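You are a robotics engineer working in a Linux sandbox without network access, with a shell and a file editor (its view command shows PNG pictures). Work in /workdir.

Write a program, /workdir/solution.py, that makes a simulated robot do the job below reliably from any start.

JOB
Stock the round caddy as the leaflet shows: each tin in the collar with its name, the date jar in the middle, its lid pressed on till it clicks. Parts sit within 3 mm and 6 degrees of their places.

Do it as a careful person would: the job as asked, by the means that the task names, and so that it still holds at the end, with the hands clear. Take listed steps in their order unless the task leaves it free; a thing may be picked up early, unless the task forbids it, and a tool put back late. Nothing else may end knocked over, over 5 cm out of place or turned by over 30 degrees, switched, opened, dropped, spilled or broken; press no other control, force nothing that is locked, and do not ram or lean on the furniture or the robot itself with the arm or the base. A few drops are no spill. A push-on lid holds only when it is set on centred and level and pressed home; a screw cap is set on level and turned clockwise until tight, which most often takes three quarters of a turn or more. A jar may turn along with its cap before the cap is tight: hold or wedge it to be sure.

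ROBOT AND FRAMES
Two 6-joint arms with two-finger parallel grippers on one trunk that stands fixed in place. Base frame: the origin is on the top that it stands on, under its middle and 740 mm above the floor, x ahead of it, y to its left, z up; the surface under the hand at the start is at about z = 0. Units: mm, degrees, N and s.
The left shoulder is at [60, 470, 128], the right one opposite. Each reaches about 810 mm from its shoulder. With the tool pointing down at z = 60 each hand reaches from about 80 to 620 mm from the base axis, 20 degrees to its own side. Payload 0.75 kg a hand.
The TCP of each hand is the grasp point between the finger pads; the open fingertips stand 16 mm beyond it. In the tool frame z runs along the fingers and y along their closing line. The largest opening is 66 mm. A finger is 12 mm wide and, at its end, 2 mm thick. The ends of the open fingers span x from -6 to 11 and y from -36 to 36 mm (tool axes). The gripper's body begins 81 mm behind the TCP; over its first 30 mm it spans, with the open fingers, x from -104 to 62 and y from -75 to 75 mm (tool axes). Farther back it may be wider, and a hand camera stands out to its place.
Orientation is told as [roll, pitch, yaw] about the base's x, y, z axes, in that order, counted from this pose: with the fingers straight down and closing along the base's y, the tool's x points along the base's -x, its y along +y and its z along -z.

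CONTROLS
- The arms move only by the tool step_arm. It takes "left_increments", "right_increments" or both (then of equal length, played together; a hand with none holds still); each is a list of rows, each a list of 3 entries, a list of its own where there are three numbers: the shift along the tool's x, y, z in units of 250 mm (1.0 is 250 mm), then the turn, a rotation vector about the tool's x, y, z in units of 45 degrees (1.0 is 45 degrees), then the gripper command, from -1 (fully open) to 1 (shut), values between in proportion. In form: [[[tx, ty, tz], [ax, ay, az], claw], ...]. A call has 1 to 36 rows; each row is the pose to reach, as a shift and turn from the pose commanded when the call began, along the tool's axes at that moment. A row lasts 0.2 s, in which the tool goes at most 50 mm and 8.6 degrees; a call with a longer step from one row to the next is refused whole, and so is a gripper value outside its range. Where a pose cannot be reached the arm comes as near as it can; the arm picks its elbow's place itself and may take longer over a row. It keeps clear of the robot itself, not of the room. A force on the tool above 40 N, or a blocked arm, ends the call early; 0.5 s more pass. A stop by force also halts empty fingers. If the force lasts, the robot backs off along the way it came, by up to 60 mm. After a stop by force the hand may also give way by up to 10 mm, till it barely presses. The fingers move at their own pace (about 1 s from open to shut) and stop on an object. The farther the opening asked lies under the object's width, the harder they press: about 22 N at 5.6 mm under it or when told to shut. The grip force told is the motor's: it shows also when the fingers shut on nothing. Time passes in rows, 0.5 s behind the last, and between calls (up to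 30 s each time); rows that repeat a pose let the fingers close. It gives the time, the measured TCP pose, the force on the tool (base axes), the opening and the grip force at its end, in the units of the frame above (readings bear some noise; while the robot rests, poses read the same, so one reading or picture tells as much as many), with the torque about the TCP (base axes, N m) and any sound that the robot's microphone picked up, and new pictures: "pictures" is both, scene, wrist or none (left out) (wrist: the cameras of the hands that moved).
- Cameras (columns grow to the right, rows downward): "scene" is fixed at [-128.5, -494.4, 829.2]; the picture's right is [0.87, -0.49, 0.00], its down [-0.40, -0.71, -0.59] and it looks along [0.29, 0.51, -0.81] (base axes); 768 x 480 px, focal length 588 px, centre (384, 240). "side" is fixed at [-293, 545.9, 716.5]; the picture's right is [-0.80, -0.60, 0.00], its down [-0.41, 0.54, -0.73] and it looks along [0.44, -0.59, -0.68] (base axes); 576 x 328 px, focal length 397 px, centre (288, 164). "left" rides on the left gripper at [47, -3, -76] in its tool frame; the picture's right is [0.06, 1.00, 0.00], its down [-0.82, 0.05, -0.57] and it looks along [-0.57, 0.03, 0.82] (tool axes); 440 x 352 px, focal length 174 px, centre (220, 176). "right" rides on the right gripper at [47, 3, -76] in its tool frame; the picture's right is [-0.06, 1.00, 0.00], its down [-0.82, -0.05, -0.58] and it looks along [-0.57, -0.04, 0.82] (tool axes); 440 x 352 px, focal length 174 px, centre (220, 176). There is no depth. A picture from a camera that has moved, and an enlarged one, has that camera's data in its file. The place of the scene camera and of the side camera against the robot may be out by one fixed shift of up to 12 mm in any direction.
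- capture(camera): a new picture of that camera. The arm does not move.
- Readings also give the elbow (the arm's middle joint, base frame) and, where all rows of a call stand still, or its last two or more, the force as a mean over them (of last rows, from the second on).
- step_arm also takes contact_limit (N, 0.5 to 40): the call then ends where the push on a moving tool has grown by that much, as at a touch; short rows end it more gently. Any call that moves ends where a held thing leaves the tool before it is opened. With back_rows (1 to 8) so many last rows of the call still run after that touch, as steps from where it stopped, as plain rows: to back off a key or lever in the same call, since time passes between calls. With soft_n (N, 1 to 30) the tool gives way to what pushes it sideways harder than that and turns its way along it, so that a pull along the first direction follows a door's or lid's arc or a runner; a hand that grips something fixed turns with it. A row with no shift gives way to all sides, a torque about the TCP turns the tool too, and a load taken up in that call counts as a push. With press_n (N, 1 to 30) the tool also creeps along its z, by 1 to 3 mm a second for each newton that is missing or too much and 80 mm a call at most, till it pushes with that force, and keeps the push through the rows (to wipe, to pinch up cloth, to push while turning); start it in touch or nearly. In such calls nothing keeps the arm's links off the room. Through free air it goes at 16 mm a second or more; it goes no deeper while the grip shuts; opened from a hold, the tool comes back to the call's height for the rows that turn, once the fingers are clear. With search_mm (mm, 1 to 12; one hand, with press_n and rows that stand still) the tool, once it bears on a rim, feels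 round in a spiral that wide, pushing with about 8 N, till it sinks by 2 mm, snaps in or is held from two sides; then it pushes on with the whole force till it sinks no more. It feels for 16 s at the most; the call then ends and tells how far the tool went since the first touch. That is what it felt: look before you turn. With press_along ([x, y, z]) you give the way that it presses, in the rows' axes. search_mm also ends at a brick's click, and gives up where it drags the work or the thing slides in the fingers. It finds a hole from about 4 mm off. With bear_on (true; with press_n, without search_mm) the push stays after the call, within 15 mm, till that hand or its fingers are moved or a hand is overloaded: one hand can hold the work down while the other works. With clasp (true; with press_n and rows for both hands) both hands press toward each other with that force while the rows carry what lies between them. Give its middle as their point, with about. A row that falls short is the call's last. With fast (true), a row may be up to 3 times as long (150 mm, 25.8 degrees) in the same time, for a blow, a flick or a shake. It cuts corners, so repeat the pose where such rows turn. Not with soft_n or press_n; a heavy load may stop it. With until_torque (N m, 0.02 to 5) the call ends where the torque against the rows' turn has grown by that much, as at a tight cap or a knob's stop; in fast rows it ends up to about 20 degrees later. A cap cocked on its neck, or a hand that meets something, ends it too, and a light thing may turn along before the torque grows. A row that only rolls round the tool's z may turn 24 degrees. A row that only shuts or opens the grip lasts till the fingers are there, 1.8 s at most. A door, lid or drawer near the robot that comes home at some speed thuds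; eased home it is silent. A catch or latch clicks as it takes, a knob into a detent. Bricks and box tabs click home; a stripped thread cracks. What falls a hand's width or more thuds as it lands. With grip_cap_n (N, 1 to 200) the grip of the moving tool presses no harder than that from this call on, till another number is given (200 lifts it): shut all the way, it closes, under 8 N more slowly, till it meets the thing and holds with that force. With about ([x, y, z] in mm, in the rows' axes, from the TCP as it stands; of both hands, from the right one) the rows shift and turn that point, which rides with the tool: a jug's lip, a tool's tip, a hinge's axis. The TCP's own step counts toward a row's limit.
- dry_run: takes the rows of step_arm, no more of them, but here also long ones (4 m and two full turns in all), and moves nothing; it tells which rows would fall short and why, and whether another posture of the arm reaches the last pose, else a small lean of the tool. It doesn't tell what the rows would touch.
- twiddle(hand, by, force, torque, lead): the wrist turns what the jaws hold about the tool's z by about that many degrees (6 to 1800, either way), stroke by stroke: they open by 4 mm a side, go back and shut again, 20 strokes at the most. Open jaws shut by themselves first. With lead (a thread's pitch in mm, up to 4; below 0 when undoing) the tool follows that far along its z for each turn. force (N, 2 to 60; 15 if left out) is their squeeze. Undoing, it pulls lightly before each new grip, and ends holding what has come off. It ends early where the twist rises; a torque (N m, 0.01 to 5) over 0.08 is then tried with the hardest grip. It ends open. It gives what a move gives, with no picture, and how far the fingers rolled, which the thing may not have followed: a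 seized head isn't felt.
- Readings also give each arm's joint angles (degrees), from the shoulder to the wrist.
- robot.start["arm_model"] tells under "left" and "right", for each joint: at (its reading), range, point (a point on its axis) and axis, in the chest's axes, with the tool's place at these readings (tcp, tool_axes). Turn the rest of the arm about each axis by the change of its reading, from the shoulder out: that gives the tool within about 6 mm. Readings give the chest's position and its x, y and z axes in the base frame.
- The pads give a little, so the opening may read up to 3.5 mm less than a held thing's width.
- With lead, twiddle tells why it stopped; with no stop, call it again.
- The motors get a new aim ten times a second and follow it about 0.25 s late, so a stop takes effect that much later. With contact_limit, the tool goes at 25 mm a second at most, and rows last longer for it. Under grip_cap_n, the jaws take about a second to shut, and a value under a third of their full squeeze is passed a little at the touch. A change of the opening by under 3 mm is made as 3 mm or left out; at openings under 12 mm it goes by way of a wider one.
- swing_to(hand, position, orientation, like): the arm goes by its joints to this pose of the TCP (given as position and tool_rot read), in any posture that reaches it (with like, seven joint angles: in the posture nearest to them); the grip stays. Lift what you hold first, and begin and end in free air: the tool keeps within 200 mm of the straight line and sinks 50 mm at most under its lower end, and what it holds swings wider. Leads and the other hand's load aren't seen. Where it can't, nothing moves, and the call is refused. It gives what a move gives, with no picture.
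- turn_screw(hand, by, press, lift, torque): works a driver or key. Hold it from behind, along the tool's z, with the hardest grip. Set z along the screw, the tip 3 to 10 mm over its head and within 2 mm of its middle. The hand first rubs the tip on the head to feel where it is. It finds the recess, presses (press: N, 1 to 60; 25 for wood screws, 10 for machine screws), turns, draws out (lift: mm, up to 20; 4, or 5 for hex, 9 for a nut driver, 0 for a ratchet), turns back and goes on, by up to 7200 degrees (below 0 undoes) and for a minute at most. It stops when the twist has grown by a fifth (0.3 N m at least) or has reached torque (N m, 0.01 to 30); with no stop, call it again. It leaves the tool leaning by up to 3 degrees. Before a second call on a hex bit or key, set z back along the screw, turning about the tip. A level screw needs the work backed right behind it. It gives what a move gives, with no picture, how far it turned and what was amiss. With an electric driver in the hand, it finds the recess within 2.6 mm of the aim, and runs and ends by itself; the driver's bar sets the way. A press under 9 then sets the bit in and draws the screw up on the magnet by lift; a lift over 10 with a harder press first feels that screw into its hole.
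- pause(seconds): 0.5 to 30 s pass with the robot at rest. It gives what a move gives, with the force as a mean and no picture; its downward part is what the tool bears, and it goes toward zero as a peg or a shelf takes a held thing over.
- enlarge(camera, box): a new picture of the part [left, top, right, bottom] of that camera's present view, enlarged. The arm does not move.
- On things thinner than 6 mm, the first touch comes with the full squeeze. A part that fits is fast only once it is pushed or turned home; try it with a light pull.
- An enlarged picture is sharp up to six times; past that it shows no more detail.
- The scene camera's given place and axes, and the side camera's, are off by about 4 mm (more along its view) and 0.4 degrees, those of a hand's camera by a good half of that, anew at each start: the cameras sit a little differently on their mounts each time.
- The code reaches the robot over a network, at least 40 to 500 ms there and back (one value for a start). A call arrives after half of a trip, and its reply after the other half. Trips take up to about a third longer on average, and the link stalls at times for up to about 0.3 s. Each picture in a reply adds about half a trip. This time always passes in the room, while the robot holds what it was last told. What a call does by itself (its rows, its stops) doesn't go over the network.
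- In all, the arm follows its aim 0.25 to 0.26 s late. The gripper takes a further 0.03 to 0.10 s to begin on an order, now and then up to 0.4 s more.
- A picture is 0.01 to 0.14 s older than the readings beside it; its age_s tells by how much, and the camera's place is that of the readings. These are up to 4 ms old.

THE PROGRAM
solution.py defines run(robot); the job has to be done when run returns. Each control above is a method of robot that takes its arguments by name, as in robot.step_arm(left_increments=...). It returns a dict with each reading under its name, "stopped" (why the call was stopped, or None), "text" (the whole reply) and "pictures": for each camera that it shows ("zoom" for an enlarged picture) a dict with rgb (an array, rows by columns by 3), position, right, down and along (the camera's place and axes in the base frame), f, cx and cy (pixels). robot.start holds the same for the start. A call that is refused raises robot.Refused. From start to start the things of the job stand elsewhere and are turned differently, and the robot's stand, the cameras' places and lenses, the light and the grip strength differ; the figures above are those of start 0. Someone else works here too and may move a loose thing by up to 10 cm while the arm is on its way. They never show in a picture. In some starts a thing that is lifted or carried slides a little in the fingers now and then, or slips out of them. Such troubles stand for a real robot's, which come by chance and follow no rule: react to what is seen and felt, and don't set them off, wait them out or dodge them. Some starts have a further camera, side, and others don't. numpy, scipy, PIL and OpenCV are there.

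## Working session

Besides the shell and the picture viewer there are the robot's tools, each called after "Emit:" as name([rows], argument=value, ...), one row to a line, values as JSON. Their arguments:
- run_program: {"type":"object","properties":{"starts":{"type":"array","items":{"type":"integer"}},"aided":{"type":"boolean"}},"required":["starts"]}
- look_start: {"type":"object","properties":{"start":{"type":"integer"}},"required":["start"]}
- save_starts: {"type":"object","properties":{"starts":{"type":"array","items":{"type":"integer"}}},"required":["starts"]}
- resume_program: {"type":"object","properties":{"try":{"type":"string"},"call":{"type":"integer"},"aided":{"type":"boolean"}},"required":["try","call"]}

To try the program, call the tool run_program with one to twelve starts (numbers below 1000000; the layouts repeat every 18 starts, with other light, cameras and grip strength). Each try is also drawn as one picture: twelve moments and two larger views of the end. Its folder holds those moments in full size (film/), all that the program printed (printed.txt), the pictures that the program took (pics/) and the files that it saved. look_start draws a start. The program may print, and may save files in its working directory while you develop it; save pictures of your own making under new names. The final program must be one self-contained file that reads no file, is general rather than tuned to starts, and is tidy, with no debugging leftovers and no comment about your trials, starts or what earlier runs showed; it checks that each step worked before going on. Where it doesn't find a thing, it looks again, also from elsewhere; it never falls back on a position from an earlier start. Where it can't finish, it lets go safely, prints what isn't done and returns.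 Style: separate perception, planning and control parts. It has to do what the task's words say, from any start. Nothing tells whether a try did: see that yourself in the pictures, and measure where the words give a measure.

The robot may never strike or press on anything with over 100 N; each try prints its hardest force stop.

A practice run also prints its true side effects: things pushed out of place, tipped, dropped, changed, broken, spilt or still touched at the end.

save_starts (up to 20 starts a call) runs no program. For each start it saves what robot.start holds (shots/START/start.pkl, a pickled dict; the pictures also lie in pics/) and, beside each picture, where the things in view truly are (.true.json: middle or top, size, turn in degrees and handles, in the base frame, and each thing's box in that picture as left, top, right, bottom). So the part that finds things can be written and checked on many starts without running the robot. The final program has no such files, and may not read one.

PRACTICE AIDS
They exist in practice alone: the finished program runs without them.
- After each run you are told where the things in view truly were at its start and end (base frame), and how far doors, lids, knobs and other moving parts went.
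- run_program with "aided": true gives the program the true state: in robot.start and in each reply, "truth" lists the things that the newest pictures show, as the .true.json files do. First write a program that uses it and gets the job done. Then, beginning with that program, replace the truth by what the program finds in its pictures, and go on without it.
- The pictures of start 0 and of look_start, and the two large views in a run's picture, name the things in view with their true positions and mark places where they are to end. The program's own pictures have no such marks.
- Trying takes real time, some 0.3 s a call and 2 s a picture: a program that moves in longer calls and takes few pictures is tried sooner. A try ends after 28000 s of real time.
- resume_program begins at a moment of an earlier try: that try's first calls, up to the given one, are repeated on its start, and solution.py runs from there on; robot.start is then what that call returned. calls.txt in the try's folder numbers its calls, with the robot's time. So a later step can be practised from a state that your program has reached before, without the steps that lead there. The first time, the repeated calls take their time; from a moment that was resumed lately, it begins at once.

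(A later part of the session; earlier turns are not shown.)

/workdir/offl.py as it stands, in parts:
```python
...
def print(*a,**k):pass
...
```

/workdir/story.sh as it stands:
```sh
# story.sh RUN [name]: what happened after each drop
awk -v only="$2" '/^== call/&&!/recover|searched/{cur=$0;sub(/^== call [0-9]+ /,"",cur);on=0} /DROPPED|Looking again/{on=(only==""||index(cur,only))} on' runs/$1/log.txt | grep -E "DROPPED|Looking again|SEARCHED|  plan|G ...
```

```bash
cd /workdir; awk '/^== call [0-9]+ pistachio/{on=1} on{print} /SEARCHED pistachio/{exit}' runs/029_start18/log.txt | cut -c1-175 | head -100
```

```text
== call 108 pistachio
  plan pistachio left 3.1 tilt -20 final from [183.4 354.8   9.8] 22
      shot 40 left t=297 [210.8 388.9 111.9] open 66.0 true ([183.0, 362.0, 30.0], -23.0, 22)
        confirmed pistachio [183.9 353.7   7.8] 22 0.75 1.2
          straight [195.9 376.3  71.8] err [0.6 0.  0.8] [ 0.  -0.4  0. ] F [-1.0, 1.9, 2.3]
      shot 41 left t=301 [196.5 376.3  72.6] open 66.0 true ([183.0, 362.0, 30.0], -23.0, 22)
        confirmed pistachio [183.7 354.    7.8] 22 0.75 1.3
          straight [184.2 367.5  41.2] err [ 0.2 -0.  -0.1] [0.1 0.1 0. ] F [-3.0, -0.2, -0.5]
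          straight [184.6 367.4  59.2] err [-1.5  0.9 -2.1] [ 0.2  0.6 -0. ] F [-2.1, 1.0, -6.2]
      shot 42 left t=309 [183.3 368.2  57.2] open 48.3 true ([182.0, 362.0, 46.0], -23.0, 22)
        in hand 0.68 [-12.1   0.3  33.1] [20.1  0. ]
      route 35 183,368,72 183,368,118 183,368,164 191,351,195 190,344,149 189,337,103 181,315,72 159,264,71 156,207,73 156,150,84 172,95,87 177,77,83
      shot 43 left t=320 [176.2  79.4  78.2] open 48.3 true ([175.0, 76.0, 66.0], -99.0, 1)
        in hand 0.64 [-12.1   0.4  33. ] [20.1 -0. ]
        caddy 0.84 n=218 [ 0.1 -0.3 -0.3] [ 0.1 -0.   0. ] at [210.8   2.1] 0.7
          straight [177.9  78.1  73. ] err [-0.  -1.3  0.7] [-0.3  0.  -0. ] F [-1.2, 2.4, -1.7]
          straight [177.9  78.1  73. ] err [-0.1 -1.2  0.7] [-0.3  0.  -0. ] F [0.4, 1.2, -1.9]
          straight [177.9  78.1  73. ] err [-0.1 -1.1  0.8] [-0.3  0.  -0. ] F [-0.4, 2.8, -2.2]
          straight [177.9  78.1  73. ] err [-0.1 -0.8  0.3] [-0.2  0.1  0. ] F [-0.6, 1.7, -1.2]
      shot 44 left t=328 [177.7  77.2  73.4] open 48.3 true ([176.0, 74.0, 61.0], -99.0, 1)
        in hand 0.64 [-11.9   0.5  32.9] [20.1 -0. ]
        caddy 0.85 n=223 [ 0.1 -0.   0.1] [-0.  -0.1  0. ] at [211.1   2. ] 0.7
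          straight [178.2  77.9  73. ] err [-0.3 -0.5  0.6] [-0.1  0.1  0. ] F [-0.6, 1.1, -2.2]
          straight [178.2  77.9  73. ] err [-0.2 -0.7  0.5] [-0.2  0.   0. ] F [-0.8, 3.3, -2.9]
          straight [178.2  77.9  73. ] err [-0.2 -0.5  0.6] [-0.2  0.   0. ] F [0.3, 1.7, -1.7]
          straight [178.2  77.9  73. ] err [-0.2 -0.8  0.3] [-0.2  0.  -0. ] F [-0.3, 0.3, -1.9]
      shot 45 left t=337 [177.9  77.1  73.4] open 48.3 true ([176.0, 74.0, 61.0], -99.0, 1)
        in hand 0.64 [-11.7   0.5  33. ] [19.8 -0.1]
        caddy 0.86 n=223 [-0.  -0.  -0.1] [ 0.1 -0.   0. ] at [211.1   2.2] 0.8
          straight [178.1  78.1  73. ] err [-0.3 -1.6  0.4] [-0.2  0.1  0. ] F [1.2, -4.8, -1.4]
          straight [178.1  78.1  73. ] err [-0.2 -1.4  0.5] [-0.2  0.1  0. ] F [0.1, -2.8, -1.7]
          straight [178.1  78.1  73. ] err [-0.1 -1.3  0.6] [-0.2  0.1  0. ] F [-1.0, 2.2, -2.5]
          straight [178.1  78.1  73. ] err [-0.1 -1.5  0.7] [-0.3 -0.  -0. ] F [-0.6, 1.9, -2.4]
      shot 46 left t=346 [178.   76.6  73.8] open 48.3 true ([176.0, 73.0, 62.0], -99.0, 2)
        in hand 0.64 [-11.7   0.4  32.9] [19.8 -0.1]
        caddy 0.86 n=220 [-0.  -0.   0.1] [ 0.  -0.1  0. ] at [211.2   2.1] 0.8
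          straight [178.2  77.9  73. ] err [ 0.4 -0.9  0.6] [-0.2  0.1  0. ] F [-0.2, 1.6, -2.3]
          straight [178.2  77.9  73. ] err [ 0.3 -0.5  0.4] [-0.1  0.1  0. ] F [-0.4, 2.0, -2.0]
      shot 47 left t=351 [178.5  77.3  73.6] open 48.3 true ([177.0, 74.0, 61.0], -99.0, 2)
        in hand 0.65 [-11.7   0.5  32.9] [19.8 -0.1]
        caddy 0.85 n=220 [-0. -0. -0.] [ 0.  -0.1  0. ] at [211.2   2.1] 0.8
          straight [178.1  78.   52.9] err [0.7 0.8 8.5] [-0.2  0.1  0. ] F [1.0, -0.7, 11.2]
   lowered [0.6 0.7 6.5]
          straight [178.7  78.8  72.9] err [-0.1  0.2 -2. ] [0.1 0.2 0.1] F [0.5, -2.2, -4.1]
      shot 48 left t=358 [178.7  78.9  70.9] open 48.3 true ([177.0, 75.0, 60.0], -99.0, 8)
        in hand 0.65 [-9.8  0.1 33.6] [20.1 -0.1]
        caddy 0.84 n=213 [ 0.   0.  -0.1] [ 0.  -0.1  0. ] at [211.2   2.3] 0.8
          straight [178.1  77.4  72.7] err [ 0.4  0.1 -0. ] [-0.   0.4 -0. ] F [-0.7, 4.4, -2.4]
      shot 49 left t=361 [178.4  77.4  72.8] open 48.3 true ([177.0, 74.0, 61.0], -99.0, 8)
        in hand 0.64 [-9.7  0.2 33. ] [20.2 -0.1]
        caddy 0.84 n=215 [-0.  -0.  -0.1] [-0.  -0.1  0. ] at [211.1   2.2] 0.8
          straight [177.9  77.5  52.2] err [ 0.7 -0.1 10.1] [-0.4  0.1 -0.1] F [1.5, -1.6, 14.5]
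   lowered [ 0.7 -0.4  8.1]
          straight [178.5  77.2  72.2] err [-0.3 -0.1 -2.3] [0.2 0.2 0. ] F [0.7, -5.7, -2.2]
      shot 50 left t=369 [178.2  77.1  70. ] open 48.3 true ([176.0, 74.0, 59.0], -99.0, 11)
        in hand 0.64 [-9.   0.3 33.8] [20.2 -0.1]
        caddy 0.85 n=216 [-0.  -0.   0.2] [-0. -0. -0.] at [211.2   2.1] 0.8
          straight [177.   74.5  73. ] err [-0.1  0.5  0.4] [-0.2  0.2  0.1] F [-0.9, 5.9, -2.9]
      shot 51 left t=372 [177.   74.9  73.5] open 48.3 true ([175.0, 72.0, 63.0], -99.0, 11)
        in hand 0.64 [-9.   0.2 33.8] [20.2 -0.1]
        caddy 0.85 n=224 [ 0.1 -0.  -0.2] [-0.  -0.1 -0. ] at [211.3   2.1] 0.7
          straight [177.2  74.7  52.6] err [ 1.1 -0.3  9.9] [-0.6 -0.2 -0.2] F [2.2, -3.9, 13.1]
   lowered [ 1.3 -0.7  7.9]
          straight [178.2  74.4  72.6] err [-0.3 -0.2 -2. ] [0.3 0.2 0. ] F [1.1, -6.5, -2.3]
      shot 52 left t=379 [177.9  74.   70.7] open 48.3 true ([176.0, 71.0, 60.0], -100.0, 15)
        in hand 0.62 [-8.2  0.1 34.5] [20.4 -0.1]
        caddy 0.83 n=223 [-0.  -0.   0.1] [ 0. -0.  0.] at [211.3   2. ] 0.8
          straight [179.1  72.2  73.3] err [-0.4  0.2  0.9] [-0.   0.1  0.1] F [-4.2, 12.7, -4.3]
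          straight [179.1  72.2  73.3] err [-0.3 -0.2  0.8] [-0.1  0.1  0.1] F [-3.8, 12.3, -3.3]
      shot 53 left t=384 [178.9  72.   74.3] open 48.3 true ([177.0, 69.0, 64.0], -100.0, 15)
        in hand 0.62 [-8.3  0.2 34.5] [20.6 -0.2]
        caddy 0.85 n=220 [-0.   0.  -0.2] [ 0.1 -0.   0. ] at [211.3   2.2] 0.8
          straight [179.   72.6  73.1] err [ 0.1 -0.4  0.3] [-0.2  0.1 -0. ] F [-1.1, 4.7, -1.7]
      shot 54 left t=387 [178.9  72.   73.5] open 48.3 true ([177.0, 69.0, 63.0], -100.0, 15)
        in hand 0.63 [-8.2  0.2 34. ] [20.6 -0.2]
        caddy 0.85 n=221 [ 0.   0.  -0.1] [0.1 0.  0. ] at [211.4   2.3] 0.8
          straight [179.1  72.7  72.7] err [-0.2 -0.5  0.4] [-0.1  0.1  0. ] F [1.2, 0.0, -0.2]
      shot 55 left t=390 [178.9  72.2  73.2] open 48.3 true ([177.0, 69.0, 63.0], -100.0, 15)
        in hand 0.61 [-8.5  0.2 34.3] [20.9 -0.2]
        caddy 0.84 n=220 [ 0.   0.  -0.1] [ 0. -0.  0.] at [211.4   2.4] 0.8
          straight [179.1  72.7  73. ] err [-0.3 -1.2 -0.3] [-0.1  0.1  0. ] F [-0.1, 1.6, -1.1]
          straight [179.1  72.7  73. ] err [-0.4 -0.9 -0.5] [-0.1  0.1  0. ] F [-1.5, 4.6, -4.2]
          straight [179.1  72.7  73. ] err [-0.7 -0.7 -0.4] [ 0.   0.3 -0. ] F [2.1, -5.3, -1.2]
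          straight [179.1  72.7  73. ] err [-0.3 -1.  -0.5] [-0.2  0.1  0. ] F [0.0, 0.8, -2.9]
      shot 56 left t=399 [178.8  71.6  72.5] open 48.3 true ([177.0, 69.0, 62.0], -100.0, 14)
        in hand 0.61 [-8.6  0.2 34.6] [21.1 -0.2]
        caddy 0.86 n=221 [-0.1 -0.1 -0.1] [ 0.  -0.1  0. ] at [211.3   2.3] 0.8
          straight [178.9  72.5  73.3] err [-0.1 -0.6  0.1] [-0.3  0.1  0. ] F [0.6, -3.8, -1.3]
          straight [178.9  72.5  73.3] err [-0.3  0.2  0.2] [0.  0.2 0.1] F [-0.5, 1.2, -1.2]
      shot 57 left t=404 [178.6  72.7  73.5] open 48.3 true ([177.0, 70.0, 63.0], -100.0, 14)
        in hand 0.62 [-8.6  0.3 34.5] [21.1 -0.2]
        caddy 0.85 n=218 [-0.   0.  -0.1] [-0.  0.  0.] at [211.2   2.4] 0.8
          straight [178.8  72.6  53.1] err [-0.5  0.1  9.6] [-0.2 -0.1 -0.1] F [-0.3, 0.8, 11.1]
   lowered [-0.4 -0.   7.6]
          straight [178.2  72.6  73.1] err [-0.1 -0.8 -3.4] [0.2 0.1 0.1] F [3.6, -14.3, -0.1]
      shot 58 left t=411 [178.1  71.9  69.7] open 48.3 true ([176.0, 69.0, 60.0], -100.0, 17)
        in hand 0.65 [-16.6   0.3  28.8] [36.4 -0.2]
        caddy 0.84 n=223 [ 0.  -0.1 -0.1] [ 0. -0. -0.] at [211.3   2.3] 0.8
          straight [180.   74.9  70.9] err [0.3 0.1 1.1] [-0.1 -0.1 -0. ] F [-3.4, 15.3, -3.7]
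          straight [180.   74.9  70.9] err [-0.2 -0.1  1. ] [-0.1  0.   0.3] F [-4.0, 16.3, -3.7]
```

```bash
cd /workdir; awk '/^== call [0-9]+ ghee/{on=1} on{print} /SEARCHED ghee/{exit}' runs/029_start24/log.txt | cut -c1-260 | head -36
```

```text
== call 436 ghee
  plan ghee left 2.1 tilt 10 final from [220.3 224.5  10.9] 0
      shot 166 left t=1316 [214.6 235.6 122.3] open 65.6 true ([222.0, 223.0, 33.0], -90.0, 0)
        confirmed ghee [221.5 225.    9.3] 0 0.68 1.2
          straight [218.6 230.1  78.8] err [ 1.2 -0.3  1.6] [-0.2 -0.1  0.2] F [0.9, -2.9, 1.6]
      shot 167 left t=1320 [219.7 229.9  80.2] open 65.6 true ([222.0, 223.0, 33.0], -90.0, 0)
        confirmed ghee [221.7 225.    9.2] 0 0.70 1.0
          straight [221.7 225.   45.2] err [-1.  -0.  -0.1] [-0.   0.  -0.2] F [0.1, -2.4, 0.6]
          straight [220.6 224.9  63.2] err [-1.4  0.3 -1.3] [ 0.1  0.1 -0.1] F [-2.6, 1.2, -4.0]
      shot 168 left t=1329 [219.7 225.6  61.9] open 48.6 true ([220.0, 223.0, 50.0], -90.0, 0)
        in hand 0.64 [ 5.6  0.2 34.8] [-10.    0.1]
      route 25 219,225,65 281,197,66 347,184,70 402,144,73 439,103,91 422,52,121 392,-7,121 382,-28,96 382,-28,83
      TEXT 448 ['stopped in row 27 (left hand): the held thing left the tool; the commanded pose is now the measured one']
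      MOVED pumpkin seed tin [380.0, 32.0, 43.0] 79.0 0 -> [402.0, 42.0, 55.0] -42.0 0
Looking again: the left arm did not finish its move (stopped in row 27 (left hand): the held thing left the tool; the commanded pose is now the measured one).
== call 448 recover
          straight [376.8 -24.2 119.1] err [-2.3 -1.4  9.5] [-0.8 -0.6 -0.2] F [-9.8, 17.8, -7.0]
      shot 169 left t=1347 [272.   64.4 186.1] open 65.9 true ([360.0, 3.0, 57.0], 165.0, 90)
      shot 170 right t=1367 [352.4 -66.8 209.3] open 55.7 true ([360.0, 3.0, 57.0], 165.0, 90)
      shot 171 right t=1371 [ 411.3 -121.6  210.2] open 55.7 true ([360.0, 3.0, 57.0], 165.0, 90)
      shot 172 right t=1376 [ 306.2 -132.4  202.2] open 55.7 true ([360.0, 3.0, 57.0], 165.0, 90)
      shot 173 right t=1381 [287.4 -29.  204.6] open 55.7 true ([360.0, 3.0, 57.0], 165.0, 90)
   SEAT ghee False None
        parts 
        parts 
      shot 174 right t=1394 [255.8 -97.3 211. ] open 55.7 true ([360.0, 3.0, 57.0], 165.0, 90)
      shot 175 right t=1400 [ 393.9 -188.   218.4] open 55.7 true ([360.0, 3.0, 57.0], 165.0, 90)
      shot 176 right t=1405 [ 448.  -367.3  212.2] open 55.7 true ([360.0, 3.0, 57.0], 165.0, 90)
      shot 177 right t=1410 [ 342.1 -408.8  213.9] open 55.7 true ([360.0, 3.0, 57.0], 165.0, 90)
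      shot 178 right t=1415 [ 270.7 -260.5  216.7] open 55.7 true ([360.0, 3.0, 57.0], 165.0, 90)
      shot 179 right t=1420 [ 130.8 -187.8  215.8] open 55.7 true ([360.0, 3.0, 57.0], 165.0, 90)
      shot 180 right t=1424 [  95.6 -296.2  215.6] open 55.7 true ([360.0, 3.0, 57.0], 165.0, 90)
      shot 181 right t=1429 [ 197.9 -363.6  216.3] open 55.7 true ([360.0, 3.0, 57.0], 165.0, 90)
      shot 182 right t=1434 [ 232.4 -481.9  215.5] open 55.7 true ([360.0, 3.0, 57.0], 165.0, 90)
      shot 183 left t=1447 [255.3 100.8 216.3] open 65.9 true ([360.0, 3.0, 57.0], 165.0, 90)
      shot 184 left t=1452 [397.4 185.5 213.1] open 65.9 true ([360.0, 3.0, 57.0], 165.0, 90)
```

```bash
cd /workdir; python3 - <<'E'
import glob,re,collections
C=collections.Counter();ex=[]
for f in sorted(glob.glob('runs/02[1-9]_*/log.txt')):
    final=False;seq=[];name=None
    def flush():
        global seq
        if seq:
            k=sum(z>=6 for z in seq);C[(name if 'jar' in name else 'tin',k,seq[-1]<6)]+=1
            if k:ex.append((f[5:16],name,seq))
        seq=[]
    for l in open(f):
        m=re.match(r'  plan (.*) (left|right) ',l)
        if m:flush();final='final' in l;name=m.group(1)
        if l.startswith('Looking'):flush();final=False
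        m=re.match(r'   lowered \[(.*)\]',l)
        if m and final:seq.append(float(m.group(1).split()[2]))
    flush()
for k in sorted(C):print(k,C[k])
for e in ex:print(e)
E
for s in 36 37; do echo "### $s"; bash story.sh 029_start$s "" 135 | grep -v "lowered\|SEAT" | head -24; done
```

```text
('date jar', 0, True) 42
('date jar', 1, True) 8
('date jar', 5, True) 1
('date jar lid', 0, True) 57
('tin', 0, True) 316
('tin', 1, True) 21
('tin', 2, True) 1
('tin', 13, False) 1
('021_start36', 'date jar', [10.5, 1.6])
('021_start37', 'date jar', [10.1, 1.5])
('021_start37', 'sesame', [9.8, -0.8])
('021_start38', 'date jar', [10.7, 1.5])
('021_start39', 'date jar', [10.6, 1.1])
('021_start39', 'pistachio', [8.7, 0.2])
('021_start40', 'date jar', [10.6, 1.0])
('021_start41', 'pistachio', [9.4, 1.7])
('021_start41', 'coconut', [8.7, 0.5])
('021_start42', 'ghee', [8.8, 0.1])
('021_start43', 'cashew', [8.6, 0.6])
('021_start43', 'ghee', [10.1, 0.1])
('021_start43', 'sesame', [10.3, -0.3])
('021_start44', 'date jar', [11.0, 9.3, 10.2, 12.2, 12.5, 3.5])
('021_start44', 'pumpkin seed', [11.9, 3.3])
('021_start46', 'cashew', [9.3, 0.5])
('021_start46', 'ghee', [8.7, 1.7])
('021_start46', 'walnut', [8.8, 1.1])
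('021_start47', 'cashew', [8.9, 0.0])
('021_start47', 'ghee', [8.9, 0.3])
('023_start49', 'cardamom', [6.1, 1.1])
('023_start49', 'coconut', [7.3, 1.6])
('026_start54', 'ghee', [8.8, 0.3])
('026_start58', 'date jar', [11.2, 3.3])
('026_start59', 'coconut', [10.5, 8.7, 1.9])
('026_start65', 'ghee', [8.8, 2.6])
('027_start19', 'date jar', [11.0, 1.4])
('027_start24', 'coconut', [9.2, 1.2])
('029_start18', 'pistachio', [6.5, 8.1, 7.9, 7.6, 16.2, 13.3, 13.9, 14.9, 15.0, 15.2, 13.8, 12.8, 13.0])
('029_start24', 'pumpkin seed', [9.7, 2.2])
('029_start38', 'ghee', [7.1, 0.3])
('029_start44', 'date jar', [9.9, 1.1])
### 36
DROPPED date jar tilt [ 281.7 -159. 131. ]
!! dev drop.
SEARCHED date jar shot 53 true [ 356.3 -207.6 29. ] 90 found None
!! the date jar is nowhere to be seen.
SEARCHED date jar shot 72 true [ 356.3 -207.6 29. ] 90 found None
!! the date jar is nowhere to be seen.
SEARCHED date jar shot 91 true [ 356.3 -207.6 29. ] 90 found None
!! the date jar is nowhere to be seen.
SEARCHED date jar shot 110 true [ 356.3 -207.6 29. ] 90 found None
!! the date jar is nowhere to be seen.
SEARCHED date jar shot 129 true [ 356.3 -207.6 29. ] 90 found None
!! the date jar is nowhere to be seen.
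SEARCHED date jar shot 148 true [ 356.3 -207.6 29. ] 90 found (array([-120.6, 297.2, 37.4]), 158)
 plan date jar left 24.7 tilt 110 (array([347., 300., 29.]), array([1., 0., 0.])) from [230.6 100.8 97. ] 158
!! the date jar is not where it was.
SEARCHED date jar shot 172 true [ 356.3 -207.6 29. ] 90 found None
!! the date jar is nowhere to be seen.
SEARCHED date jar shot 191 true [ 356.3 -207.6 29. ] 90 found None
!! the date jar is nowhere to be seen.
SEARCHED date jar shot 210 true [ 356.3 -207.6 29. ] 90 found None
!! the date jar is nowhere to be seen.
GAVE UP date jar trying again does not help
DROPPED date jar lid x late [208.2 1.7 133.6]
!! dev drop.
### 37
DROPPED date jar x late [350.2 46. 112.2]
!! dev drop.
SEARCHED date jar shot 35 true [362.9 15.1 64. ] 60 found (array([0.2, 0.5, 2.3]), 64)
 plan date jar left 9.9 tilt 20 (array([120., 70., 0.]), array([0., 0., 1.])) from [371.6 -12.9 52. ] 64
 confirmed date jar [371.8 -12.6 52.2] 64 0.51 2.5
 confirmed date jar [371.9 -12.7 50. ] 63 0.52 2.8
 plan date jar left 0.0 tilt 0 final from [120. 70. 0.] 0
 confirmed date jar [121.4 69.1 0.7] 0 0.58 2.2
 confirmed date jar [121.3 68.9 0.6] 0 0.65 1.9
DROPPED date jar lid tilt [ 307. -110.7 138.6]
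!! dev drop.
SEARCHED date jar lid shot 53 true [ 331.3 -116.3 20. ] 133 found (array([-2. , 0.8, 5.1]), 0)
 plan date jar lid right 3.2 tilt 20 final from [ 329.4 -115.6 8.6] 0
!! the date jar lid is not where it was.
SEARCHED date jar lid shot 59 true [ 331.3 -116.3 20. ] 133 found (array([-2.1, 0.7, 5.2]), 0)
 plan date jar lid right 3.2 tilt 20 final from [ 329.3 -115.7 8.7] 0
!! the date jar lid is not where it was.
SEARCHED date jar lid shot 79 true [ 331.3 -116.3 20. ] 133 found (array([-3. , 1.4, 7.6]), 0)
 plan date jar lid right 3.0 tilt 20 final from [ 328.3 -115. 11.1] 0
 confirmed date jar lid [ 329.1 -115.5 12.3] 0 0.40 2.9
!! the date jar lid is not where it was.
SEARCHED date jar lid shot 86 true [ 331.3 -116.3 20. ] 133 found (array([-2.3, 0.9, 6.2]), 0)
 plan date jar lid right 3.2 tilt 20 final from [ 329.1 -115.5 9.7] 0
!! the date jar lid is not where it was.
```

```bash
cd /workdir; ls; wc -l src/*.py; cat build.sh; cat src/54_job.py
```

```text
__pycache__
an1.py
an2.py
ba.pkl
ba.py
build.sh
cal.py
cols.pkl
cols3.pkl
cols5.pkl
core.py
crop.py
dev_a.py
dev_b.py
dev_c.py
dev_drop.py
dev_e.py
dev_f.py
dev_log.py
dev_log_v1.py
dev_step.py
dev_survey.py
e1.py
e2.py
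e3.py
e4.py
e5.py
e6.py
ed.py
kin0.py
lib0.py
mkset.py
mont.py
offl.py
par.sh
parts.pkl
pics
runs
set.pkl
shots
show.py
solution.py
src
src_v1
src_v2
src_v3
src_v4
start0
story.sh
summ.sh
sv.py
t_bias.py
t_c66.py
t_c67.py
t_caddy.py
t_col.py
t_col2.py
t_col3.py
t_col4.py
t_col5.py
t_col6.py
t_conf.py
t_conf2.py
t_drop.py
t_drop2.py
t_drop3.py
t_drop4.py
t_end.py
t_fall.py
t_false.py
t_find.py
t_fit.py
t_fit2.py
t_guard.py
t_guard2.py
t_hand.py
t_hand2.py
t_hand3.py
t_hand4.py
t_hand5.py
t_hand6.py
t_insp.py
t_leaf.py
t_lid.py
t_lid2.py
t_plan.py
t_pole.py
t_right.py
t_rings.py
t_route.py
t_seat.py
t_seat2.py
t_seed.py
t_seed2.py
t_seed3.py
t_slide.py
t_stiff.py
t_survey.py
t_v.py
t_x.py
t_zoom.py
t_zoom2.py
td.sh
util.py
v
   175 src/00_head.py
   195 src/10_things.py
   195 src/20_view.py
    61 src/22_caddy.py
   343 src/24_parts.py
   158 src/30_kin.py
   298 src/34_plan.py
   167 src/40_arm.py
    96 src/50_rig.py
   208 src/52_scout.py
   214 src/54_job.py
  2110 total
#!/bin/bash
# usage: build.sh [extra dev file]
cd /workdir; cat src/[0-9]*.py > core.py; cat core.py $@ > solution.py; python3 -c "import ast;ast.parse(open('solution.py').read())"


# ======================================================================================
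# Control: the job
# ======================================================================================

# Where a part is offered to its seat, one after the other, while it stays standing on the rim.
# x points to the arm's shoulder: a soft arm drifts a little outward as it goes down.
OFFERS = np.vstack([np.zeros(3), 1.5 * around(4), 3.0 * around(8)]) + [0.8, 0, 0]


class Job:
    """Picks each part up and seats it, and looks again after whatever did not work out."""
    TRIES, INSPECTIONS = 14, 3

    def __init__(self, robot):
        self.rig = Rig(robot)
        self.room, self.scout = self.rig.room, Scout(self.rig)
        self.planner = Planner(self.rig.chains, self.room)
        self.lid_clicked = self.upset = False

    # ---- picking up ----

    def approach(self, name):
        """Brings the open hand before the part, and plans anew if from there it is seen to lie otherwise."""
        for _ in range(3):
            move, noted = self.planner.plan_move(name), self.room.parts[name]
            arm = self.rig.use(move.side)
            arm.set_opening(open_for(SHAPES[name]))
            self.rig.travel(within_reach(arm.chain, backed(move.tool, LOOK_BACK)))
            self.scout.confirm(name, 9)
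            if angle_between(noted.axis, self.room.parts[name].axis) < 20 * DEG:
                return move
        raise Trouble(f"it is unclear how the {name} lies")

    def close_in(self, name, move):
        """Centres the open fingers just before the part; gives the pose for the grasp."""
        def grasp():
            return tool_for(move.tool, move.hold, self.room.parts[name])

        arm = self.rig.arm
        for _ in range(3):
            arm.reach(backed(grasp(), NEAR_BACK), within_mm=1.6)
            self.scout.confirm(name, 5)
            if angle_between(grasp().axis, move.tool.axis) > 30 * DEG:
                raise Trouble(f"it is unclear how the {name} lies")
            if norm(arm.pose.to_local(grasp().p)[:2] * [0.5, 1]) < 1.5:
                break
        return grasp()

    def pick_up(self, name):
        move = self.approach(name)
        grasp, arm = self.close_in(name, move), self.rig.arm
        self.planner.shunned.append(grasp)
        arm.move_straight(grasp, 5, free=False)
        if norm(arm.pose.p - grasp.p) > 7:
            raise Trouble(f"the fingers do not get round the {name}")
        arm.set_opening(0)
        if abs(arm.opening + 1.5 - SHAPES[name].grip_width) > 4:
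            raise Trouble(f"the fingers did not shut on the {name}")
        self.planner.shunned.pop()
        hold = squared(arm.pose.inverse() @ self.room.parts.pop(name))
        self.rig.load = Load(name, move, hold, hold)
        self.rig.rise(18, 5)

    # ---- putting down ----

    def carry_to(self, target, height):
        arm, load = self.rig.arm, self.rig.load
        cost, tool = self.planner.best_put(arm.chain, self.room.solids(), load.shape, target, load.hold.inverse())
        if cost >= IMPOSSIBLE:
            raise Trouble(f"there is no way to put the {load.name} down")
        self.rig.travel(tool.shifted(height * UP))

    def line_up(self, offset):
        """Brings the held part upright to this offset from its seat; gives the seat."""
        arm, load = self.rig.arm, self.rig.load
        for _ in range(7):
            shot = arm.shoot()
            self.scout.check_hold(shot)
            seat = self.room.seat(load.name, self.scout.check_caddy(shot, load.shape.solids(arm.pose @ load.hold)))
            part = arm.pose @ load.hold
            miss = part.p - seat.p - offset
            if norm(miss[:2]) < 0.8 and abs(miss[2]) < 2.5 and part.lean < 1.2 * DEG:
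                break
            arm.reach(tool_for(arm.pose, load.hold, seat.shifted(offset)), 4, 0.6)
        return seat

    def lower_onto(self, target):
        """Lowers the held part till it stands; gives how far it stays over the target."""
        arm, hold = self.rig.arm, self.rig.load.hold
        arm.move_straight(tool_for(arm.pose, hold, target.shifted(-2 * UP)), 3, free=False)
        return (arm.pose @ hold).p[2] - target.p[2]

    def let_go(self, target):
        arm, shape = self.rig.arm, self.rig.load.shape
        arm.relax()
        self.rig.note_released(target)
        arm.set_opening(loosened(shape))
        self.rig.rise(42, 7)

    def set_aside(self, rest):
        arm, load = self.rig.arm, self.rig.load
        self.carry_to(rest, 16)
        arm.reach(tool_for(arm.pose, load.hold, rest.shifted(8 * UP)), 4)
        if self.lower_onto(rest) > 12:
            raise Trouble(f"something is in the way of the {load.name}")
        self.let_go(rest)

    def unload(self):
        """Leaves the load on a bare spot or, if that keeps failing, lowers it onto whatever is under it."""
        arm, load, height = self.rig.arm, self.rig.load, np.inf
        if load.troubles < 5:
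            return self.set_aside(self.planner.plan_rest(arm.chain, arm.pose, load.shape, load.hold))
        while arm.pose.p[2] < height - 3:
            height = arm.pose.p[2]
            self.rig.rise(-8, 4, free=False)
        self.let_go(arm.pose @ load.hold)

    def offer(self, offset, depth):
        """Lowers the load at this offset from its seat, and presses if it is the lid; gives whether it went home."""
        arm = self.rig.arm
        seat = self.line_up(offset + (depth + 6) * UP)
        arm.sounds.clear()
        home = self.lower_onto(seat.shifted(offset)) < 6
        if home and self.rig.load.name == LID:
            arm.press()
            home = self.lid_clicked = arm.heard_snap
        if not home:
            arm.relax()
            self.rig.rise(seat.p[2] + depth + 6 - (arm.pose @ self.rig.load.hold).p[2], 4, free=False)
        return home

    def seat_load(self):
        name, arm = self.rig.load.name, self.rig.arm
        depth = LID_PLUG if name == LID else COLLAR_TOP - PLATE_TOP
        self.carry_to(self.room.seat(name), depth + 16)
        inward = rot_z(arm.q[0] + np.pi)
        if not any(self.offer(inward @ offset, depth) for offset in OFFERS):
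            self.rig.load.troubles += 1
            raise Trouble(f"the {name} does not go down into its place")
        self.let_go(self.room.seat(name))
        self.scout.check_seated(name)
        self.room.mark_seated(name)

    # ---- the whole job ----

    @property
    def pending(self):
        return [name for name in LEAFLET_ORDER if name not in self.room.seated]

    def survey(self):
        self.rig.park_both()
        self.scout.get_bearings()

    def advance(self, name):
        """Takes a part one move farther: to its seat, or to a spot from which it can get there."""
        rig, room = self.rig, self.room
        if rig.load and rig.load.troubles > 1:
            self.unload()
        if not rig.load:
            if self.upset or name not in room.parts:
                self.scout.follow_caddy()
                self.scout.search(name)
            if sits_at(SHAPES[name], room.parts[name], room.seat(name)) and (name != LID or self.lid_clicked):
                return room.mark_seated(name)
            self.pick_up(name)
        self.scout.check_hold(rig.arm.shoot())
        if rig.load.move.final:
            self.seat_load()
        else:
            self.set_aside(rig.load.move.target)

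    def withdraw(self):
        if self.rig.load:
            self.unload()
        self.rig.park()

    def persist(self, step, done=lambda: True):
        """Repeats a step till it is done; after a trouble the hand is freed and looks from elsewhere."""
        for _ in range(self.TRIES):
            try:
                if self.upset:
                    self.rig.get_clear()
                    self.scout.change_viewpoints()
                step()
                self.upset = False
                if done():
                    return
            except Trouble as trouble:
                print(f"Looking again: {trouble}.")
                self.upset = True
        raise Trouble("trying again does not help")

    def stock(self, name):
        self.persist(lambda: self.advance(name), lambda: name in self.room.seated)

    def carry_out(self):
        self.persist(self.survey)
        for _ in range(self.INSPECTIONS):
            if self.pending:
                for name in self.pending:
                    self.stock(name)
                self.persist(self.scout.inspect)


def run(robot):
    job = Job(robot)
    for phase in (job.carry_out, lambda: job.persist(job.withdraw)):
        try:
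            phase()
        except Trouble as trouble:
            print(f"Giving up: {trouble}.")
    print(f"Not done: {', '.join(job.pending)} not in place." if job.pending else "The caddy is stocked.")
```

```bash
cd /workdir; cat src/52_scout.py
```

```text
# ======================================================================================
# Control: looking
# ======================================================================================

# Inward bearing (degrees), radius, height and lean of the hand for looking the table over.
SURVEY = [(bearing, radius, 215, 0, 8) for bearing, radius in
          ((62, 420), (40, 440), (15, 400), (12, 290), (45, 300), (76, 290), (78, 175), (38, 175), (-4, 175))]
TABLE_HALF = (360, 600)


class Scout:
    """Takes the pictures that perception needs, and keeps the room's model up to date."""

    def __init__(self, rig):
        self.rig, self.room, self.calibration = rig, rig.room, rig.calibration
        self.searches = Counter()
        self.extra_spins = itertools.cycle((0, 35, -35))
        self.extra_spin = next(self.extra_spins)

    def change_viewpoints(self):
        self.extra_spin = next(self.extra_spins)

    def look_from(self, stations):
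        shots = []
        for values in stations:
            self.rig.travel(self.rig.station(*values, extra_spin=self.extra_spin))
            shots.append(self.rig.arm.shoot())
        return shots

    def views(self, shots):
        return [self.calibration.view(shot) for shot in shots]

    def sides(self):
        """Turns to both arms, beginning with the working one."""
        for side in sorted(SIDES, key=lambda side: side != self.rig.arm.side):
            yield self.rig.use(side)

    # ---- the caddy ----

    def sights_of_table(self):
        """Views of the table, from the fixed cameras first, each with how far (degrees) it may be turned."""
        robot = self.rig.robot
        names = [name for name in ("scene", "side") if name in robot.start["pictures"]]
        yield from ((View(robot.start["pictures"][name]), 0) for name in names)
        yield from ((View(robot.capture(camera=name)["pictures"][name]), 0) for name in names)
        for _ in self.sides():
            yield from ((self.views(self.look_from([station]))[0], 5) for station in SURVEY[:3])

    def locate_caddy(self):
        for view, doubt_deg in self.sights_of_table():
            fit = find_caddy(view, doubt_deg)
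            if fit:
                return self.calibration.reset_caddy(fit.pose)
        raise Trouble("the caddy is nowhere to be seen")

    def caddy_stations(self):
        (bearing, away), aside = self.rig.bearing_of(self.room.caddy.p), 6 * SIDES[self.rig.arm.side]
        return [(bearing, min(away - 70, 500), 190), (bearing - aside, min(away - 30, 515), 170, 0, 0, -50),
                (bearing + aside, min(away - 30, 515), 170, 0, 0, 50), (bearing, min(away - 90, 560), 165, 0, -20),
                (bearing, min(away - 10, 470), 180, 12, 12)]

    def calibrate(self):
        """Looks at the caddy from several postures, which tells where the hand truly is."""
        shots, fits = [], 0
        for station in 2 * self.caddy_stations():
            shots += self.look_from([station])
            view = self.calibration.view(shots[-1])
            doubts = (16, 0, (-3, 0, 3)) if fits else (40, 5, range(-9, 10, 3))
            fit = track_caddy(view, CaddyShape(), self.room.caddy, *doubts)
            if fit:
                self.calibration.learn(shots[-1], view.pose, fit)
                fits += 1
            if len(shots) >= 5 and fits >= 4:
                return shots
        raise Trouble(f"the {self.rig.arm.side} hand's camera does not make out the caddy")

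    def face_caddy(self, views):
        """Settles by the red dot which collar is which."""
        turns = [round(wrap(pose.yaw - self.room.caddy.yaw) / (45 * DEG)) % 8
                 for pose in (face_red_dot(view, self.room.caddy) for view in views) if pose]
        if turns:
            self.calibration.turn_caddy(np.bincount(turns).argmax() * 45 * DEG)
        return bool(turns)

    def check_caddy(self, shot, hiders):
        """The caddy's pose as this shot from close by shows it."""
        view, shape = self.calibration.view(shot), CaddyShape(self.room.seated)
        start = scan([view], shape, [self.room.caddy], level_grid(6, 1.0), 1.0, hiders)[0][1]
        fit = refine([view], shape, start, spread(0.4, 0.6, 3, 1.5), (2.5, 2, 1.5, 1.2, 1), hiders)
        if fit.support < 0.45 or fit.count < 30:
            raise Trouble("the caddy is not where it was")
        self.calibration.loosen_caddy(0.7, 0.2 * DEG)
        self.calibration.learn(shot, view.pose, fit)
        return self.calibration.camera(shot.side, shot.q) @ view.pose.inverse() @ fit.pose

    def follow_caddy(self):
        """Looks whether the caddy has been moved, and where to."""
        for station in self.caddy_stations():
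            shot, = self.look_from([station])
            view = self.calibration.view(shot)
            fit = track_caddy(view, CaddyShape(self.room.seated), self.room.caddy, 110, 0, range(-21, 22, 3))
            if fit:
                if norm(fit.pose.minus(self.room.caddy) * [0, 0, COLLAR_RING, 1, 1, 0]) > 5:
                    self.calibration.reset_caddy(fit.pose)
                    self.calibration.learn(shot, view.pose, fit)
                    self.face_caddy(self.views(self.look_from(self.caddy_stations())))
                return
        raise Trouble("the caddy is nowhere to be seen")

    # ---- the table as a whole ----

    def get_bearings(self):
        """Finds the caddy, the leaflet, the parts and the bare spots, and calibrates both arms on the way."""
        self.locate_caddy()
        room, shots = self.room, []
        for _ in self.sides():
            shots += self.calibrate() + self.look_from(SURVEY)
            self.calibration.learn_fingers(shots[-len(SURVEY):])
        views = self.views(shots)
        if not self.face_caddy(views):
            raise Trouble("the caddy's red dot is nowhere to be seen")
        room.fixed += filter(None, [find_leaflet(views, room.caddy)])
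        room.bare_spots = bare_table(views, room.fixed)
        for side in SIDES:
            own = [view for view, shot in zip(views, shots) if shot.side == side]
            self.calibration.casts[side] = colour_cast(own, room.bare_spots)
        self.note_parts(self.views(shots), WORK_CENTRE, TABLE_HALF)

    # ---- the parts ----

    def note_parts(self, views, centre, half, lost=None):
        """Takes down where the views show loose parts; the lost one may have fallen over, or onto the caddy."""
        room = self.room
        loose = [name for name in LEAFLET_ORDER if name not in room.seated]
        caddy = Cylinder(room.caddy, PLATE_RADIUS, 0, 130)
        sightings = sight_standing(views, centre, half, loose, room.fixed + [caddy], room.parts)
        if lost:
            sightings += filter(None, [self.sight_seated(lost, views, room.seat(lost), LEAST_AGREEMENT[SHAPES[lost]])])
        found = name_parts(sightings, loose, room.parts)
        if lost and not (lost in found and found[lost].is_surely(lost)):
            others = [solid for name in found if name != lost for solid in SHAPES[name].solids(found[name].pose)]
            sightings += sight_fallen(views, lost, centre, half, room.caddy, room.fixed + room.other_parts() + others)
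            found = name_parts(sightings, loose, room.parts)
        room.parts.update({name: stood_up(part.shape, part.pose) for name, part in found.items()})

    def stations_round(self, place):
        bearing, radius = self.rig.bearing_of(place)
        aside = 85 / max(radius, 200) / DEG
        return [(np.clip(bearing + turn, -25, 95), np.clip(radius + out, NEAREST_RADIUS, 500), 205, 0, 8)
                for turn, out in ((0, 20), (-aside, -50), (0, -130), (aside, -50))]

    def search(self, name):
        """Looks for a part round where it was last, and over the whole table if that keeps failing."""
        last, views = self.room.parts.pop(name, None), []
        self.searches[name] += 1
        if last and self.searches[name] % 3:
            self.rig.use(nearest_side(self.rig.chains, last.p))
            views += self.views(self.look_from(self.stations_round(last.p)))
            self.note_parts(views, last.p, (200, 200), name)
        if name not in self.room.parts:
            for _ in self.sides():
                views += self.views(self.look_from(SURVEY))
            self.note_parts(views, WORK_CENTRE, TABLE_HALF, name)
        if name not in self.room.parts:
            raise Trouble(f"the {name} is nowhere to be seen")

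    def confirm(self, name, doubt_mm):
        """Sees to it that a loose part is still where it was noted, and takes its place down more exactly."""
        room, view = self.room, self.calibration.view(self.rig.arm.shoot())
        found = sight_again(view, name, room.parts[name], doubt_mm, room.other_parts(name))
        if not found:
            raise Trouble(f"the {name} is not where it was")
        room.parts[name] = stood_up(found.shape, found.pose)

    def check_hold(self, shot):
        load = self.rig.load
        found = find_in_hand(self.calibration.view(shot, from_tool=True), load.shape,
                             [load.taken, load.hold], -UP @ self.rig.arm.pose.R)
        if found.agreement < 0.28 or shot.opening < load.shape.grip_width - 12:
            raise Trouble(f"the {load.name} does not sit between the fingers")
        load.hold = found.pose

    def sight_seated(self, name, views, seat, least=0.33):
        found = sight(views, SHAPES[name], [seat], 5, self.room.other_parts(name, JAR if name == LID else name), least=least)
        return found if found and found.mismatch(name) < WORST_MISMATCH + 0.5 else None

    def check_seated(self, name):
        """Sees to it that a part that has just been let go sits in its seat."""
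        shape, shot = SHAPES[name], self.rig.arm.shoot()
        seat = self.room.seat(name, self.check_caddy(shot, shape.solids(self.room.seat(name))))
        found = self.sight_seated(name, self.views([shot]), seat)
        if not (found and sits_at(shape, found.pose, seat)):
            raise Trouble(f"the {name} is not seen in its place")

    def inspect(self):
        """Looks the stocked caddy over, closely where need be, and searches for what is missing from its seat."""
        room = self.room
        self.follow_caddy()
        views = self.views(self.look_from(self.caddy_stations()))
        for name in [name for name in LEAFLET_ORDER if name != JAR and name in room.seated]:
            if not self.sight_seated(name, views, room.seat(name)):
                views += self.views(self.look_from(self.stations_round(room.seat(name).p)))
            if not self.sight_seated(name, views, room.seat(name)):
                room.seated.remove(name)
                room.parts[name] = room.seat(name)
                self.search(name)
```

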